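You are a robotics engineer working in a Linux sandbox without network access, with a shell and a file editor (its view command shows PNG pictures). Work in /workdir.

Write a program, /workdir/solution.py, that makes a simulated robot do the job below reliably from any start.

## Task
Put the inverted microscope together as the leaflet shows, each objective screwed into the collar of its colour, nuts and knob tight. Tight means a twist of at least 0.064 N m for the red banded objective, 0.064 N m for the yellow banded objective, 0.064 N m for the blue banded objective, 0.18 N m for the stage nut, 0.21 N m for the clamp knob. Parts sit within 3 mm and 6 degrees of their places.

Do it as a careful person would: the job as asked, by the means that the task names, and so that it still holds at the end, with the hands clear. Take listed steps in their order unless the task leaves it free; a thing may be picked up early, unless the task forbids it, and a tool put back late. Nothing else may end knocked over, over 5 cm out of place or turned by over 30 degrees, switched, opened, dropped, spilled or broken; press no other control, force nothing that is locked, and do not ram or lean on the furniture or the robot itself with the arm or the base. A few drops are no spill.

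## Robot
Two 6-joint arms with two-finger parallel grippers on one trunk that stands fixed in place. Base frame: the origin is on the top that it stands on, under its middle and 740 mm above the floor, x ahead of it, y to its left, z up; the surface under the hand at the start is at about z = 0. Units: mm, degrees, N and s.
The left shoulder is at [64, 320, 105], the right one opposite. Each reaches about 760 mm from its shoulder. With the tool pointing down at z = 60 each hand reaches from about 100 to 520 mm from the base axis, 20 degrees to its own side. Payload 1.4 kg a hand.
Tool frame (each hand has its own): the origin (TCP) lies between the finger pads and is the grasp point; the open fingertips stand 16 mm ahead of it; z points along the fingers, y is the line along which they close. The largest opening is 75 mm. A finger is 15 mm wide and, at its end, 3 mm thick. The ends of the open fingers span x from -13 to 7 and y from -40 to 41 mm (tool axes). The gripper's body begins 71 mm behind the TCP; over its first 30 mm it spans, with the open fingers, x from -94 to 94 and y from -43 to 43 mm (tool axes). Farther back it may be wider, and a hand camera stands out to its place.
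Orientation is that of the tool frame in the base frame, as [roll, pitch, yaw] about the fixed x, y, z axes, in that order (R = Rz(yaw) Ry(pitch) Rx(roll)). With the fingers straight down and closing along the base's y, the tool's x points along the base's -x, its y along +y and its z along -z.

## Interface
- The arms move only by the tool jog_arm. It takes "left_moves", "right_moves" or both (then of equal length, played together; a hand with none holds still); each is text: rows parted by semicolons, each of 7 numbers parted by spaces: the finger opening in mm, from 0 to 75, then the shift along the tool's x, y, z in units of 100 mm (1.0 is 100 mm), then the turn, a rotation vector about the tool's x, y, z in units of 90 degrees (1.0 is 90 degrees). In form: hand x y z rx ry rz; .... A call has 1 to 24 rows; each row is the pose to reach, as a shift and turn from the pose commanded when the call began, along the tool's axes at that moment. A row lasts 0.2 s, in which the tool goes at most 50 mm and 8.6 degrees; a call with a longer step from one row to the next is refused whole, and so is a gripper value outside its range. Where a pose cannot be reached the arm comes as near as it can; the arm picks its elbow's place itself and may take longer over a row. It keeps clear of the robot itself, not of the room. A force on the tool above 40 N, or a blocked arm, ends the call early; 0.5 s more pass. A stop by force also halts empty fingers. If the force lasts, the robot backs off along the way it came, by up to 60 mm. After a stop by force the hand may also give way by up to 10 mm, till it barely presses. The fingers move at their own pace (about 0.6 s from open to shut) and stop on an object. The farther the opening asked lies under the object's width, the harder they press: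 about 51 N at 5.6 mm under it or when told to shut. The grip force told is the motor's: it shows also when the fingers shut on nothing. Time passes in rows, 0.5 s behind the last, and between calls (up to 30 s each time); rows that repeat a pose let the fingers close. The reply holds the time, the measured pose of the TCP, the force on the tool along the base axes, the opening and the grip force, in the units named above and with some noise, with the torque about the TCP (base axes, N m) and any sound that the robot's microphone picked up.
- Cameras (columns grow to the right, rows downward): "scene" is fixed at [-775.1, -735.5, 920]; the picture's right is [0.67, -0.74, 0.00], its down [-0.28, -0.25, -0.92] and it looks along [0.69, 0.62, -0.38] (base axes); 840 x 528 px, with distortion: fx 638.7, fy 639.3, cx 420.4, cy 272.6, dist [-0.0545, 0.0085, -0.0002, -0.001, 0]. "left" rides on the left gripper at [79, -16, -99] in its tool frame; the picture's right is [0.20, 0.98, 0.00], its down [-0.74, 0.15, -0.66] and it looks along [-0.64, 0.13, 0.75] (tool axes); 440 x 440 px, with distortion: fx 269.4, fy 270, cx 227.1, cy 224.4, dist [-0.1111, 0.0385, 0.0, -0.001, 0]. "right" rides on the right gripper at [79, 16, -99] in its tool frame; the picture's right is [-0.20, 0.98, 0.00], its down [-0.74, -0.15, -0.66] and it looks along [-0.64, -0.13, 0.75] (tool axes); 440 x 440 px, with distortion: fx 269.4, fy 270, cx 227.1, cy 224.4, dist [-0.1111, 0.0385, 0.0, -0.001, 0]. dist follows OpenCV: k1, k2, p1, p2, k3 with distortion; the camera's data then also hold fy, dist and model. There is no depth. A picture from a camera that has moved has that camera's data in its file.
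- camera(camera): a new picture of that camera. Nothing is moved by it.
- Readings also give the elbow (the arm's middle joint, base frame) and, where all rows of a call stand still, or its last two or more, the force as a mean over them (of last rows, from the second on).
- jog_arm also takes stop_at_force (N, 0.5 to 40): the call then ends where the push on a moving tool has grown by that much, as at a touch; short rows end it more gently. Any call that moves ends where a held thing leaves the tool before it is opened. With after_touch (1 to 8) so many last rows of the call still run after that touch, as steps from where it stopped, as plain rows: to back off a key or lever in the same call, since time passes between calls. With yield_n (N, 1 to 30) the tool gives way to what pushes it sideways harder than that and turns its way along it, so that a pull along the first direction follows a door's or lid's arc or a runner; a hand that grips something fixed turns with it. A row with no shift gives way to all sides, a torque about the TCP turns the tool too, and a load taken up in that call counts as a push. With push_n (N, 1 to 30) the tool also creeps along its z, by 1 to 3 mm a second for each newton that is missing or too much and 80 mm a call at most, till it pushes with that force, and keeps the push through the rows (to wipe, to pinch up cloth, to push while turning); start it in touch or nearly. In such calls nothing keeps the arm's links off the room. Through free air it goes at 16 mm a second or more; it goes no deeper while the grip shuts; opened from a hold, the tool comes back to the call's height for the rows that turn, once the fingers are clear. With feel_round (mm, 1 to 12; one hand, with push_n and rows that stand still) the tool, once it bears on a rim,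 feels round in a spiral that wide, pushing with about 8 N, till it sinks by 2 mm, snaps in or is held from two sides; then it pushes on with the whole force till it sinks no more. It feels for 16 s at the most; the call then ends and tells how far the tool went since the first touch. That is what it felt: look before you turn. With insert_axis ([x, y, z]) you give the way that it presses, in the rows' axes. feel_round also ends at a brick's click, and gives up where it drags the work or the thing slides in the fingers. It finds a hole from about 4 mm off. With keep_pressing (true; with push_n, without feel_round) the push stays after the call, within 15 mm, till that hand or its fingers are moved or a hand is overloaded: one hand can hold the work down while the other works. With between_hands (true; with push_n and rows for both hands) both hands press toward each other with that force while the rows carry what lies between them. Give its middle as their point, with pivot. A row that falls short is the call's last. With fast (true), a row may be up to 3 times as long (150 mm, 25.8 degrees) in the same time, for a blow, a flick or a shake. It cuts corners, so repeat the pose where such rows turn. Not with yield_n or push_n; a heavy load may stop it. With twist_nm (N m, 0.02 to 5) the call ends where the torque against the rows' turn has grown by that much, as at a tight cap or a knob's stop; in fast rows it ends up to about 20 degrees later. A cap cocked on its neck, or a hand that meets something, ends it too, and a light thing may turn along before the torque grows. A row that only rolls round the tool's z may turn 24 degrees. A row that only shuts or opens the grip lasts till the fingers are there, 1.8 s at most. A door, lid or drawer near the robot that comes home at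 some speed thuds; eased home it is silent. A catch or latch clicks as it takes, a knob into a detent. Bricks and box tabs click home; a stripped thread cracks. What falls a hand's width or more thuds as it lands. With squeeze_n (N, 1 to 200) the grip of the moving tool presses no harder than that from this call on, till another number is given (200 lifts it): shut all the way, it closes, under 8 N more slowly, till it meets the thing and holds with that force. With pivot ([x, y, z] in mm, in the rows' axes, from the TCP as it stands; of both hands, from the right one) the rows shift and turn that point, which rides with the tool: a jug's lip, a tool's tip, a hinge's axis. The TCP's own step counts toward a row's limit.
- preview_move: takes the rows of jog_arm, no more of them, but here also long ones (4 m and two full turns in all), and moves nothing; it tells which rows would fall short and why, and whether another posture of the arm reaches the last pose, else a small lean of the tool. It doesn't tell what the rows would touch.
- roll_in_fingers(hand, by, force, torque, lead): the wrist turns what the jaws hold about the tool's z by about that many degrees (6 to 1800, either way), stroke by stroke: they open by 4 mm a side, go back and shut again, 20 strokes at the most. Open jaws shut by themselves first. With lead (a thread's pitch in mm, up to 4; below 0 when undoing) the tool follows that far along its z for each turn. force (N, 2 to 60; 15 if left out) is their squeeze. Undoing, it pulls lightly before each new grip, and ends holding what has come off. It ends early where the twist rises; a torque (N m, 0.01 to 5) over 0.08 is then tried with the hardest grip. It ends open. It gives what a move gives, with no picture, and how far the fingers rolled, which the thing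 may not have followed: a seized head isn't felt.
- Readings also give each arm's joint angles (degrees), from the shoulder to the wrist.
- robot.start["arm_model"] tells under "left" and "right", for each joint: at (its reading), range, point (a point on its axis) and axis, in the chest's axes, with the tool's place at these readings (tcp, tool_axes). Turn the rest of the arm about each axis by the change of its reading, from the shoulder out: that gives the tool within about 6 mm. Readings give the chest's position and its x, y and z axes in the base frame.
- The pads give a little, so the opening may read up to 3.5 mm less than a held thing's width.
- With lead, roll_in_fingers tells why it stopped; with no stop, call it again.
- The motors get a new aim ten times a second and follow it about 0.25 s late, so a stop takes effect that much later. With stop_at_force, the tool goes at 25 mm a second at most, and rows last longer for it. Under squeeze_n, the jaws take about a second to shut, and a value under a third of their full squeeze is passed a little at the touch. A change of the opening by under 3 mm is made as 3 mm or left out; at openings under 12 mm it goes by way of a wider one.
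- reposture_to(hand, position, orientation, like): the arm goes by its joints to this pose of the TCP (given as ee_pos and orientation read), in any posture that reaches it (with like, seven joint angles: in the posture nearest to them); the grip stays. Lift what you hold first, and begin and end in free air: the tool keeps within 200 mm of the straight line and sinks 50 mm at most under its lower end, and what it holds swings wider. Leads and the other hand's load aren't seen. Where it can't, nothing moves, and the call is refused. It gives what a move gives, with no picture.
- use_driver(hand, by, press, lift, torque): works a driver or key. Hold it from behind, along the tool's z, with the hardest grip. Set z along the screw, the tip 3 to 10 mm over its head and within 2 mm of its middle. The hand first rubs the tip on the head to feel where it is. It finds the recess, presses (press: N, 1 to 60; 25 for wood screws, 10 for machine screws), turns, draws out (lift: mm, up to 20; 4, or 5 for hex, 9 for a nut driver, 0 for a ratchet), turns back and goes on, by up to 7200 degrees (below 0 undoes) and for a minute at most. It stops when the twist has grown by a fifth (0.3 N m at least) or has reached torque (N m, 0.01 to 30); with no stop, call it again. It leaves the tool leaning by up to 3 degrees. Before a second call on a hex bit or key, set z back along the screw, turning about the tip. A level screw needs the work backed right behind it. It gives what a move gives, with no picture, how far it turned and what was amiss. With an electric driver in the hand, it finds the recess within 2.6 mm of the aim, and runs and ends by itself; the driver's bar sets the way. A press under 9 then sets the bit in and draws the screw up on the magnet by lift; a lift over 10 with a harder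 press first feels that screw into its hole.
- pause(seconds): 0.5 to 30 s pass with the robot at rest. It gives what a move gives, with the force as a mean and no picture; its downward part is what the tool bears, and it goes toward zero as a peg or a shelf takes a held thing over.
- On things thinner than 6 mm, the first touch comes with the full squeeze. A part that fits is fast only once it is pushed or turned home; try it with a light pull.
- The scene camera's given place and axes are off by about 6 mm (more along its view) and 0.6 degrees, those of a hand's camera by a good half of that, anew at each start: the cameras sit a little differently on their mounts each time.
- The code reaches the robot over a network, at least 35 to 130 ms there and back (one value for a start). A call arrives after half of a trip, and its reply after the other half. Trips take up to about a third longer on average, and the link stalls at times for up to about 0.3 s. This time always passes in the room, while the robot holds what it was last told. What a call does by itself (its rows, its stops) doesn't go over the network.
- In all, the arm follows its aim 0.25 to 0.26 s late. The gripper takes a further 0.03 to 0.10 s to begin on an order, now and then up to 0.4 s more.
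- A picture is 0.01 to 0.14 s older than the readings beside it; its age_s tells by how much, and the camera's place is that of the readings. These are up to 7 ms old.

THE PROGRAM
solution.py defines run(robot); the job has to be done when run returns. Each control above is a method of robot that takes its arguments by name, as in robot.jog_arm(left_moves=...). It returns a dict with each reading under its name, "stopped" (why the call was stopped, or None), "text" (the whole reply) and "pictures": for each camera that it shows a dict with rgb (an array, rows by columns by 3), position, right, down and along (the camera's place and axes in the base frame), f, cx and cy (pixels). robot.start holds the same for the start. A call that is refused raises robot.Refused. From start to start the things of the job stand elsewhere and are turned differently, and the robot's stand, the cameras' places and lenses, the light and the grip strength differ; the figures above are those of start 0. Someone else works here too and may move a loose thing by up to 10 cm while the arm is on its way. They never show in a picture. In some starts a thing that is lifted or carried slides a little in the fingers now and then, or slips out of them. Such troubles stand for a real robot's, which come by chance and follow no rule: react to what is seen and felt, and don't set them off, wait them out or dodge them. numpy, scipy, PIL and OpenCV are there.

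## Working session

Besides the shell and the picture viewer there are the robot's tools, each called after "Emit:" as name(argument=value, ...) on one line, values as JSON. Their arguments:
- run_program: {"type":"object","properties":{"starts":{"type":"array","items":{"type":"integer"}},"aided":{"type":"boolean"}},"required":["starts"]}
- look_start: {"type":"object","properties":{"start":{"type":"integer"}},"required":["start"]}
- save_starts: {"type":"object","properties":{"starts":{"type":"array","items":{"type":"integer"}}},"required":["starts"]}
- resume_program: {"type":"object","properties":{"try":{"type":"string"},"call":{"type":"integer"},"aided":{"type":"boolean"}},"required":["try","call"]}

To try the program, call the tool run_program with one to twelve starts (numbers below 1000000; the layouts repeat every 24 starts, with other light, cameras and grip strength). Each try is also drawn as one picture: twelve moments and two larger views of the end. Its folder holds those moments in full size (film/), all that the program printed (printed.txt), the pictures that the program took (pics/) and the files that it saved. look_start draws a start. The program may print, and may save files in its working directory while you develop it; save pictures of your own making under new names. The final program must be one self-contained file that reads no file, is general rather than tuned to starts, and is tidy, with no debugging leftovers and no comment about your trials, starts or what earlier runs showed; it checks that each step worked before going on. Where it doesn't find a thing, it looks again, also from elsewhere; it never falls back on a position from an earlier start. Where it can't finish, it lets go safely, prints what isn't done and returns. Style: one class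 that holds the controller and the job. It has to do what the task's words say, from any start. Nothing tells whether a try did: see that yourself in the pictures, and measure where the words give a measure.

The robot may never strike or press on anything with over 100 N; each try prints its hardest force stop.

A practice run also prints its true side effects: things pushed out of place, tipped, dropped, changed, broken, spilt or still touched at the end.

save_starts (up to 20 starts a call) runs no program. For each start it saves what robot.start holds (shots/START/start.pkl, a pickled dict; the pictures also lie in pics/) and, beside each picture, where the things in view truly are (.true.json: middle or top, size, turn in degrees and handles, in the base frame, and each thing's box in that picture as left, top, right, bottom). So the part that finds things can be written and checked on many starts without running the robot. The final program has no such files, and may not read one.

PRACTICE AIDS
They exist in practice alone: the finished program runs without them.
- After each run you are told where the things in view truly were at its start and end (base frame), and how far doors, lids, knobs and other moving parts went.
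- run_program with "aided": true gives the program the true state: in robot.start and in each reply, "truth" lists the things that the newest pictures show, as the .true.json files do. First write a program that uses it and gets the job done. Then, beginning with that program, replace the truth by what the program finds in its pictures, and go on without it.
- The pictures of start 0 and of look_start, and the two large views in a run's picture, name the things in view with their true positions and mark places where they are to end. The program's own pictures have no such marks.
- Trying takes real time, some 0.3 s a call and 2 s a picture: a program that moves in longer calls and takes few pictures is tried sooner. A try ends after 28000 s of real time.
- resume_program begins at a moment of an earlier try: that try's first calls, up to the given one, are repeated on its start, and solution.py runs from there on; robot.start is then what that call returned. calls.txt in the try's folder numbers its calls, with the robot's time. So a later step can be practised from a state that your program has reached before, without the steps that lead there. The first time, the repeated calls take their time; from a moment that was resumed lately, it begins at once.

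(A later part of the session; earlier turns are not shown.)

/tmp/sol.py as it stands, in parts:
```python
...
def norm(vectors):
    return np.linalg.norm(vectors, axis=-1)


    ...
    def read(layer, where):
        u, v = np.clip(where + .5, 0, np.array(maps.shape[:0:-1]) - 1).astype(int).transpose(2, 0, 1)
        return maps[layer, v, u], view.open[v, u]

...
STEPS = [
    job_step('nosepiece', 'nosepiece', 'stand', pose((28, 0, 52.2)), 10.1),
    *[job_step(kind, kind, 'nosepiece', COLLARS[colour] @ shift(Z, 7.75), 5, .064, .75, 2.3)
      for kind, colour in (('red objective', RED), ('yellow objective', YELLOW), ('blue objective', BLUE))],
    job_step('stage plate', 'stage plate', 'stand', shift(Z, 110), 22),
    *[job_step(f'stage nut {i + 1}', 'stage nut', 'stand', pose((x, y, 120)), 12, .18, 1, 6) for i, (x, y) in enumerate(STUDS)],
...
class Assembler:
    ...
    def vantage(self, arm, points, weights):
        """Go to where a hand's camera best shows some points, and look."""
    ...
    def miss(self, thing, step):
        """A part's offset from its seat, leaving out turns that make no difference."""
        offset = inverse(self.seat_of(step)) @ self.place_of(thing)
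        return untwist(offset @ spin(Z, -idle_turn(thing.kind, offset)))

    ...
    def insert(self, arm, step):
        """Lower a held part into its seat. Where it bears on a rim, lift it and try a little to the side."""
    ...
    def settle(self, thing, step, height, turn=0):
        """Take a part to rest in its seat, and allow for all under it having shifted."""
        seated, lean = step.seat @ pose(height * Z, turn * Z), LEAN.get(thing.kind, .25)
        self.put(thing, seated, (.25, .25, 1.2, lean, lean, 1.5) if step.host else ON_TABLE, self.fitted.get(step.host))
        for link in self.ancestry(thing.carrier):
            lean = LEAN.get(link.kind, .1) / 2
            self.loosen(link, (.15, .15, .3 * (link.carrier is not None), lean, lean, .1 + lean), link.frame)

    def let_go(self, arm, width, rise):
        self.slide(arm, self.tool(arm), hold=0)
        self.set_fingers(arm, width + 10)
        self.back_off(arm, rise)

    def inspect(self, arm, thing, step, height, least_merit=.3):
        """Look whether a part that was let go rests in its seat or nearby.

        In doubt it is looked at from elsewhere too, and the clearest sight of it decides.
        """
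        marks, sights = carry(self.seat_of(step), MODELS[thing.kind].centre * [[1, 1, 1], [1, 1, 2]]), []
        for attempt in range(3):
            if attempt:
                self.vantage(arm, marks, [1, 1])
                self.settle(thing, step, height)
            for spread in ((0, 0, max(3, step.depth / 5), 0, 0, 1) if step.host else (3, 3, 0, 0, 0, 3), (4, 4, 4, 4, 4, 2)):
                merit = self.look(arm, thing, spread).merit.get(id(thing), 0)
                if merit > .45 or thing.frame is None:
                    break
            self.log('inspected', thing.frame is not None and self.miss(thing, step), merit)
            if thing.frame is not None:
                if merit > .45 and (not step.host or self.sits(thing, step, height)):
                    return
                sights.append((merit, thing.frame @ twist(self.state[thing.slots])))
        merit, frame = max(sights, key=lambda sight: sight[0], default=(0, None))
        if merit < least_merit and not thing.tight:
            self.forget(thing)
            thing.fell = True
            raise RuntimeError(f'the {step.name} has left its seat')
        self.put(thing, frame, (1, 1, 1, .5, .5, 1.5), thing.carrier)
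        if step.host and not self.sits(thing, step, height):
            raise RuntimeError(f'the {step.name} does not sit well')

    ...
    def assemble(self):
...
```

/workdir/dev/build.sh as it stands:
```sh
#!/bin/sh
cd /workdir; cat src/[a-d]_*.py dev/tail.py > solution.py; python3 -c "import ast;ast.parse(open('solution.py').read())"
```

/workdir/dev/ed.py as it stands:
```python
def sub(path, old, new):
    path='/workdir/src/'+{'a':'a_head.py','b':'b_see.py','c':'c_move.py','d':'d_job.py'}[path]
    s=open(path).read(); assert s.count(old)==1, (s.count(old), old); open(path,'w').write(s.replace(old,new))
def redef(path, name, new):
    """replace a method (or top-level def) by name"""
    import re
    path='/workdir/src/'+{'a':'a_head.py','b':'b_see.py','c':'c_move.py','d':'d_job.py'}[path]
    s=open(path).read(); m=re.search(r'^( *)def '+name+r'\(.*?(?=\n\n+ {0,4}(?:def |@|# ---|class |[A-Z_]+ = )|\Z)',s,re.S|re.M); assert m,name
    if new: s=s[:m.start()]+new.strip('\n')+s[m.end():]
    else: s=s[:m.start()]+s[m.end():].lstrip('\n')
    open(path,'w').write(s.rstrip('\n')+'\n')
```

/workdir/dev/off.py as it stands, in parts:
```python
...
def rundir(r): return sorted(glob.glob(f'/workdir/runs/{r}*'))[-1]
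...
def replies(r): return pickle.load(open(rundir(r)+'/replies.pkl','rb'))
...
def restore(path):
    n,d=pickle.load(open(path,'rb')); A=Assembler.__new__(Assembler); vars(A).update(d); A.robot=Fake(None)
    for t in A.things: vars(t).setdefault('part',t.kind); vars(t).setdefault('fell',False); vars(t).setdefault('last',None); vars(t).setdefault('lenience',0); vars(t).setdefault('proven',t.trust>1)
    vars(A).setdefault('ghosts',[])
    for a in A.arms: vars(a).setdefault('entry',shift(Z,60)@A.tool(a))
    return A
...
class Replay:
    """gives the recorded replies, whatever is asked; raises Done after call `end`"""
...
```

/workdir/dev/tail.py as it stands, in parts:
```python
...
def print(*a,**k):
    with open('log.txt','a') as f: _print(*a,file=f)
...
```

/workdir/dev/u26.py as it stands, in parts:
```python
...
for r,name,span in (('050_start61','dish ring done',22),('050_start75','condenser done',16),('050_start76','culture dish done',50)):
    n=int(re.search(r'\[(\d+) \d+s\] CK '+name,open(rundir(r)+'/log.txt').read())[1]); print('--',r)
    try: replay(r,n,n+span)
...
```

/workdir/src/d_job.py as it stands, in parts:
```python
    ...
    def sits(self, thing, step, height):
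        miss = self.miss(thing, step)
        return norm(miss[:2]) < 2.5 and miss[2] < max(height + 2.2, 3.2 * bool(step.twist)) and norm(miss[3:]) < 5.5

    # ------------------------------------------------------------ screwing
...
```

```bash
cd /workdir/dev; cat > /tmp/e1.py <<'E'
from ed import *
sub('d',"""        for attempt in range(3):
            if attempt:
                self.vantage(arm, marks, [1, 1])
                self.settle(thing, step, height)
            for spread in ((0, 0, max(3, step.depth / 5), 0, 0, 1) if step.host else (3, 3, 0, 0, 0, 3), (4, 4, 4, 4, 4, 2)):
""","""        cocking = 5 * (step.kind == 'eyecup')
        likely = (0, 0, max(3, step.depth / 5), cocking, cocking, 1) if step.host else (3, 3, 0, 0, 0, 3)
        for attempt in range(3):
            if attempt:
                self.vantage(arm, marks, [1, 1])
                self.settle(thing, step, height)
            for spread in (likely, (4, 4, 4, 4, 4, 2)):
""")
E
python3 /tmp/e1.py 2>&1 || PYTHONPATH=$PYTHONPATH:. python3 /tmp/e1.py
cat > t_cup.py <<'E'
from off import *
import re
for r in sys.argv[1:]:
    L=open(rundir(r)+'/log.txt').read()
    for name in ('eyecup 1','eyecup 2'):
        b=re.findall(r'\[(\d+) \d+s\] CK '+name+' brought',L); d=re.findall(r'\[(\d+) \d+s\] CK '+name+' done',L)
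        if not b or not d: continue
        b,d=int(b[-1]),int(d[-1])
        A=restore(f'{rundir(r)}/ck/{b}.pkl'); A.robot=Replay(r,b,d); A.robot.A=A
        step=[s for s in STEPS if s.name==name][0]; arm=[a for a in A.arms if a.held][0]; thing=arm.held
        out=[]
        def log(*w):
            if w[0] in ('inspected','seen'): out.append(f'{w[0]} {np.round(w[1][:5],1) if w[1] is not False else None} {w[2] if len(w)>2 else 0:.2f}')
        A.log=log
        try:
            A.insert(arm,step); A.settle(thing,step,step.rest,A.miss(thing,step)[5]); arm.held=None
            A.let_go(arm,arm.width,max(step.clear,25)); A.inspect(arm,thing,step,step.rest); res='ok'
        except Done: res='MORE'
        except Exception as e: res=repr(e)
        print(r,name,res,out[-2:],flush=True)
    replies.cache_clear()
E
ulimit -v 2500000; timeout 500 python3 t_cup.py 051_start66 051_start62 051_start64 051_start65 051_start72 051_start79 051_start80 051_start82 051_start84 050_start44 050_start45 050_start46 050_start47 050_start59 050_start61 050_start70 050_start74 050_start75 050_start76 050_start77 050_start78
```

```text
Traceback (most recent call last):
  File "/tmp/e1.py", line 1, in <module>
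    from ed import *
ModuleNotFoundError: No module named 'ed'
051_start66 eyecup 1 ok ['seen [-0.1 -0.5 -0.   0.1 -0.1] 0.00', 'inspected [-0.  -0.3 -0.1  0.1 -0.1] 0.82']
051_start66 eyecup 2 KeyError(815) ['seen [ 0.7 -0.1  1.5  2.  -6.1] 0.00', 'inspected [ 0.5  0.1  1.1  1.9 -6. ] 0.86']
051_start62 eyecup 1 ok ['seen [-0.1 -0.8 -0.   0.  -0.1] 0.00', 'inspected [-0.1 -0.2 -0.6  0.3  0.2] 0.87']
051_start62 eyecup 2 ok ['seen [-0.   0.2 -0.3 -0.  -0. ] 0.00', 'inspected [-0.1 -0.  -0.6  0.   0.2] 0.88']
051_start64 eyecup 1 ok ['seen [-0.2  0.3 -0.   1.3  1.4] 0.00', 'inspected [-0.  -0.1 -0.7 -0.   0. ] 0.90']
051_start64 eyecup 2 ok ['seen [-0.2  0.3  1.5  0.2 -4.8] 0.00', 'inspected [ 0.1 -0.  -0.7  0.1  0. ] 0.87']
051_start65 eyecup 1 ok ['seen [ 0.3 -0.3 -0.1  0.1 -0.2] 0.00', 'inspected [ 0.  -0.1 -0.5  0.  -0. ] 0.86']
051_start65 eyecup 2 ok ['seen [ 0.1 -0.2  1.5  0.  -4.6] 0.00', 'inspected [ 0.2 -0.1 -0.7 -0.   0. ] 0.89']
051_start72 eyecup 1 ok ['seen [-0.9  1.2  0.5 -1.9 -2. ] 0.00', 'inspected [-0.  -0.  -0.6  0.1  0.1] 0.83']
051_start72 eyecup 2 ok ['seen [-0.4  0.2  0.6  0.6  0.6] 0.00', 'inspected [-0.1 -0.2 -0.9  0.1  0.2] 0.85']
051_start79 eyecup 1 ok ['seen [-0.2  0.1 -0.4  0.5  0.3] 0.00', 'inspected [ 0.1 -0.2 -0.6  0.1  0.2] 0.84']
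051_start79 eyecup 2 RuntimeError('a part slipped out of the fingers') ['seen [-3.6  2.8  6.2 -3.8 -0.5] 0.00', 'seen [ 0.2 -0.5  3.  -9.1 -1.1] 0.00']
051_start80 eyecup 1 ok ['seen [ 0.5 -1.   0.3  0.3 -0.2] 0.00', 'inspected [ 0.2 -0.4 -0.3  0.5  0.6] 0.84']
051_start80 eyecup 2 ok ['seen [ 0.  -0.2 -0.3  0.2  0.4] 0.00', 'inspected [ 0.  -0.2 -0.6  0.1  0. ] 0.87']
051_start82 eyecup 1 ok ['seen [ 1.8  0.7  1.2 -0.1  0.7] 0.00', 'inspected [-0.  -0.2 -0.7 -0.  -0. ] 0.86']
051_start82 eyecup 2 ok ['seen [-0.   0.6 -0.1 -0.8 -0.3] 0.00', 'inspected [-0.   0.  -0.6 -0.1 -0. ] 0.87']
051_start84 eyecup 1 ok ['seen [-0.2 -0.2  0.5 -1.  -2.6] 0.00', 'inspected [ 0.3 -0.2 -0.2  0.2  0.1] 0.83']
051_start84 eyecup 2 ok ['seen [ 0.1 -0.  -0.8 -0.2 -0.7] 0.00', 'inspected [-0.1 -0.  -0.7  0.1 -0.1] 0.88']
050_start44 eyecup 1 ok ['seen [-0.   0.  -0.2  0.  -0. ] 0.00', 'inspected [ 0.   0.  -0.4  0.   0.1] 0.85']
050_start44 eyecup 2 ok ['seen [ 0.3  0.3 -0.1 -0.6 -0.2] 0.00', 'inspected [ 0.1  0.1 -0.7  0.   0.3] 0.87']
050_start45 eyecup 1 ok ['seen [ 0.3 -0.2 -0.3  0.4 -0.1] 0.00', 'inspected [ 0.  -0.  -0.8  0.3  0.1] 0.83']
050_start45 eyecup 2 ok ['seen [-0.2 -0.2 -0.5  0.2 -0.2] 0.00', 'inspected [-0.1 -0.2 -0.7  0.1 -0. ] 0.85']
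050_start46 eyecup 1 ok ['seen [ 0.1  0.1 -0.8 -0.1 -0.3] 0.00', 'inspected [ 0.1 -0.  -0.7 -0.   0.1] 0.88']
050_start46 eyecup 2 ok ['seen [-0.1 -0.1 -0.3  0.4  0.3] 0.00', 'inspected [-0.1 -0.1 -0.7  0.1 -0.1] 0.86']
050_start47 eyecup 1 ok ['seen [ 0.3  0.1  1.  -0.  -4.5] 0.00', 'inspected [ 0.2 -0.1 -0.1  0.  -0. ] 0.89']
050_start47 eyecup 2 ok ['seen [ 0.1  0.1 -0.3  0.  -0.3] 0.00', 'inspected [ 0.  -0.  -0.6 -0.   0. ] 0.88']
050_start59 eyecup 1 ok ['seen [ 0.3 -0.6 -0.2  0.2  0.4] 0.00', 'inspected [ 0.  -0.2 -0.5  0.3  0.3] 0.82']
050_start59 eyecup 2 ok ['seen [ 0.1 -0.2  1.  -3.7 -3.1] 0.00', 'inspected [ 0.1 -0.2 -0.6  0.1  0.1] 0.85']
050_start61 eyecup 1 ok ['seen [-0.8 -0.2  0.2 -0.3 -0.5] 0.00', 'inspected [ 0.1 -0.  -0.1  0.  -0.1] 0.87']
050_start61 eyecup 2 ok ['seen [-0.1 -0.3 -0.2  0.1  0.2] 0.00', 'inspected [-0.1 -0.2 -0.1  0.  -0.1] 0.88']
050_start70 eyecup 1 ok ['seen [ 0.4 -0.  -0.2 -0.1  0. ] 0.00', 'inspected [ 0.1  0.  -0.5  0.1  0.1] 0.88']
050_start70 eyecup 2 ok ['seen [-0.8  0.9  0.5 -0.3 -0.2] 0.00', 'inspected [-0.  -0.2 -0.6  0.1 -0.1] 0.87']
050_start74 eyecup 1 ok ['seen [-0.4 -0.  -0.3  0.4  0. ] 0.00', 'inspected [-0.1 -0.1 -0.4  0.1  0.1] 0.84']
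050_start74 eyecup 2 ok ['seen [-0.3  0.5 -1.6 -1.4 -2.4] 0.00', 'inspected [ 0.1 -0.1 -0.6  0.1  0.2] 0.84']
050_start75 eyecup 1 ok ['seen [ 0.1  0.  -0.6  0.1  0.2] 0.00', 'inspected [ 0.3 -0.1 -0.5  0.3  0.6] 0.86']
050_start75 eyecup 2 ok ['seen [-0.6 -0.5 -0.   0.1 -0.4] 0.00', 'inspected [ 0.2 -0.2 -0.5  0.1  0.4] 0.83']
050_start76 eyecup 1 ok ['seen [-0.4 -0.2  0.4  0.9 -1.6] 0.00', 'inspected [-0.1 -0.  -0.6  0.1  0.1] 0.85']
050_start76 eyecup 2 ok ['seen [-0.5 -0.2 -0.2 -0.1 -0.2] 0.00', 'inspected [-0.1 -0.2 -0.6 -0.  -0. ] 0.86']
050_start77 eyecup 1 ok ['seen [ 0.3 -0.3 -0.3 -0.3  0.5] 0.00', 'inspected [ 0.1 -0.1 -0.5  0.3  0.4] 0.88']
050_start77 eyecup 2 ok ['seen [-0.2  0.1 -0.  -0.3  0.8] 0.00', 'inspected [-0.1 -0.4 -0.8  0.   0. ] 0.87']
050_start78 eyecup 1 ok ['seen [-0.9  0.2  0.9  0.  -4.3] 0.00', 'inspected [ 0.1 -0.1 -0.6  0.2  0.2] 0.88']
050_start78 eyecup 2 ok ['seen [-1.1  0.9  1.2 -0.1  0.3] 0.00', 'inspected [ 0.  -0.2 -0.6  0.1 -0. ] 0.87']
```

```bash
cd /workdir/dev; cat > e1.py <<'E'
from ed import *
sub('d',"""        miss = self.miss(thing, step)
        return norm(miss[:2]) < 2.5 and miss[2] < max(height + 2.2, 3.2 * bool(step.twist)) and norm(miss[3:]) < 5.5
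""","""        miss, skew = self.miss(thing, step), 3.5 if step.kind == 'eyecup' else 5.5
        return norm(miss[:2]) < 2.5 and miss[2] < max(height + 2.2, 3.2 * bool(step.twist)) and norm(miss[3:]) < skew
""")
E
python3 e1.py; cat go7.py; cat > go8.py <<'E'
step=STEPS[-1]; thing=A.fitted.pop(step.name); arm=A.arms[0]
try: A.inspect(arm,thing,step,0)
except RuntimeError as e: print('T',e)
A.assemble()
E
echo "/workdir/runs/051_start66/ck/810.pkl /workdir/dev/go8.py" > resume.txt; cd ..; sh dev/build.sh; ls dev/script.py; tail -8 runs/051_start66/calls.txt
```

```text
A.recover()
for step in [s for s in STEPS if s.name not in A.fitted][:1]:
    A.persist(A.fit, step, tries=7)
807 1685.4 s jog_arm
808 1686.6 s jog_arm
809 1688.1 s jog_arm
810 1688.2 s camera
811 1691.0 s pause
812 1692.2 s jog_arm
813 1693.5 s jog_arm
814 1696.4 s jog_armls: cannot access 'dev/script.py': No such file or directory
```

Emit:
resume_program(try="051_start66", call=810)

```text
start 66: the program ran to its end; ended at 1756 s after 47 calls; force stops 0; side effects: none; picture: runs/055_start66/film.png
truly, at the start (base frame, mm): microscope stand middle [321.0, 273.0, 66.0], turned -87.0 degrees; nosepiece middle [187.0, 527.0, 13.0], turned -83.0 degrees; stage plate middle [203.0, 2.0, 5.0], turned -81.0 degrees; dish ring middle [397.0, 500.0, 9.0], turned -90.0 degrees; culture dish middle [425.0, -148.0, 7.0], turned -122.0 degrees; lamp pillar middle [382.0, -45.0, 91.0], turned -77.0 degrees; lamp arm middle [522.0, -73.0, 11.0], turned -105.0 degrees; condenser middle [527.0, 503.0, 24.0], turned -64.0 degrees; light filter middle [82.0, -113.0, 7.0], turned -84.0 degrees; lamp housing middle [505.0, 606.0, 25.0], turned -85.0 degrees; eyepiece middle [326.0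, 592.0, 27.0], turned -67.0 degrees; eyecup middle [385.0, 636.0, 10.0], turned -107.0 degrees; eyepiece middle [571.0, 667.0, 27.0], turned -70.0 degrees; eyecup middle [331.0, 731.0, 10.0], turned -96.0 degrees; red banded objective middle [176.0, 616.0, 17.0], turned -90.0 degrees; yellow banded objective middle [247.0, 701.0, 20.0], turned -113.0 degrees
truly, at the end (base frame, mm): microscope stand middle [321.0, 273.0, 66.0], turned -87.0 degrees; nosepiece middle [323.0, 237.0, 65.0], turned -89.0 degrees; stage plate middle [322.0, 264.0, 115.0], turned -87.0 degrees; dish ring middle [323.0, 264.0, 122.0], turned -117.0 degrees; culture dish middle [323.0, 265.0, 132.0], turned -106.0 degrees; lamp pillar middle [328.0, 153.0, 141.0], turned -87.0 degrees; lamp arm middle [325.0, 213.0, 206.0], turned -87.0 degrees; condenser middle [322.0, 265.0, 198.0], turned -87.0 degrees; lamp housing middle [323.0, 265.0, 235.0], turned -131.0 degrees; eyepiece middle [345.0, 408.0, 126.0], turned -85.0 degrees; eyecup middle [345.0, 419.0, 150.0], turned -108.0 degrees; eyepiece middle [282.0, 404.0, 126.0], turned -42.0 degrees; eyecup middle [281.0, 415.0, 150.0], turned -88.0 degrees; red banded objective middle [323.0, 265.0, 77.0], turned 137.0 degrees; blue banded objective middle [299.0, 222.0, 83.0], turned 158.0 degrees; stage nut middle [380.0, 336.0, 127.0], turned -71.0 degrees
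real time 172 cpu 14
```

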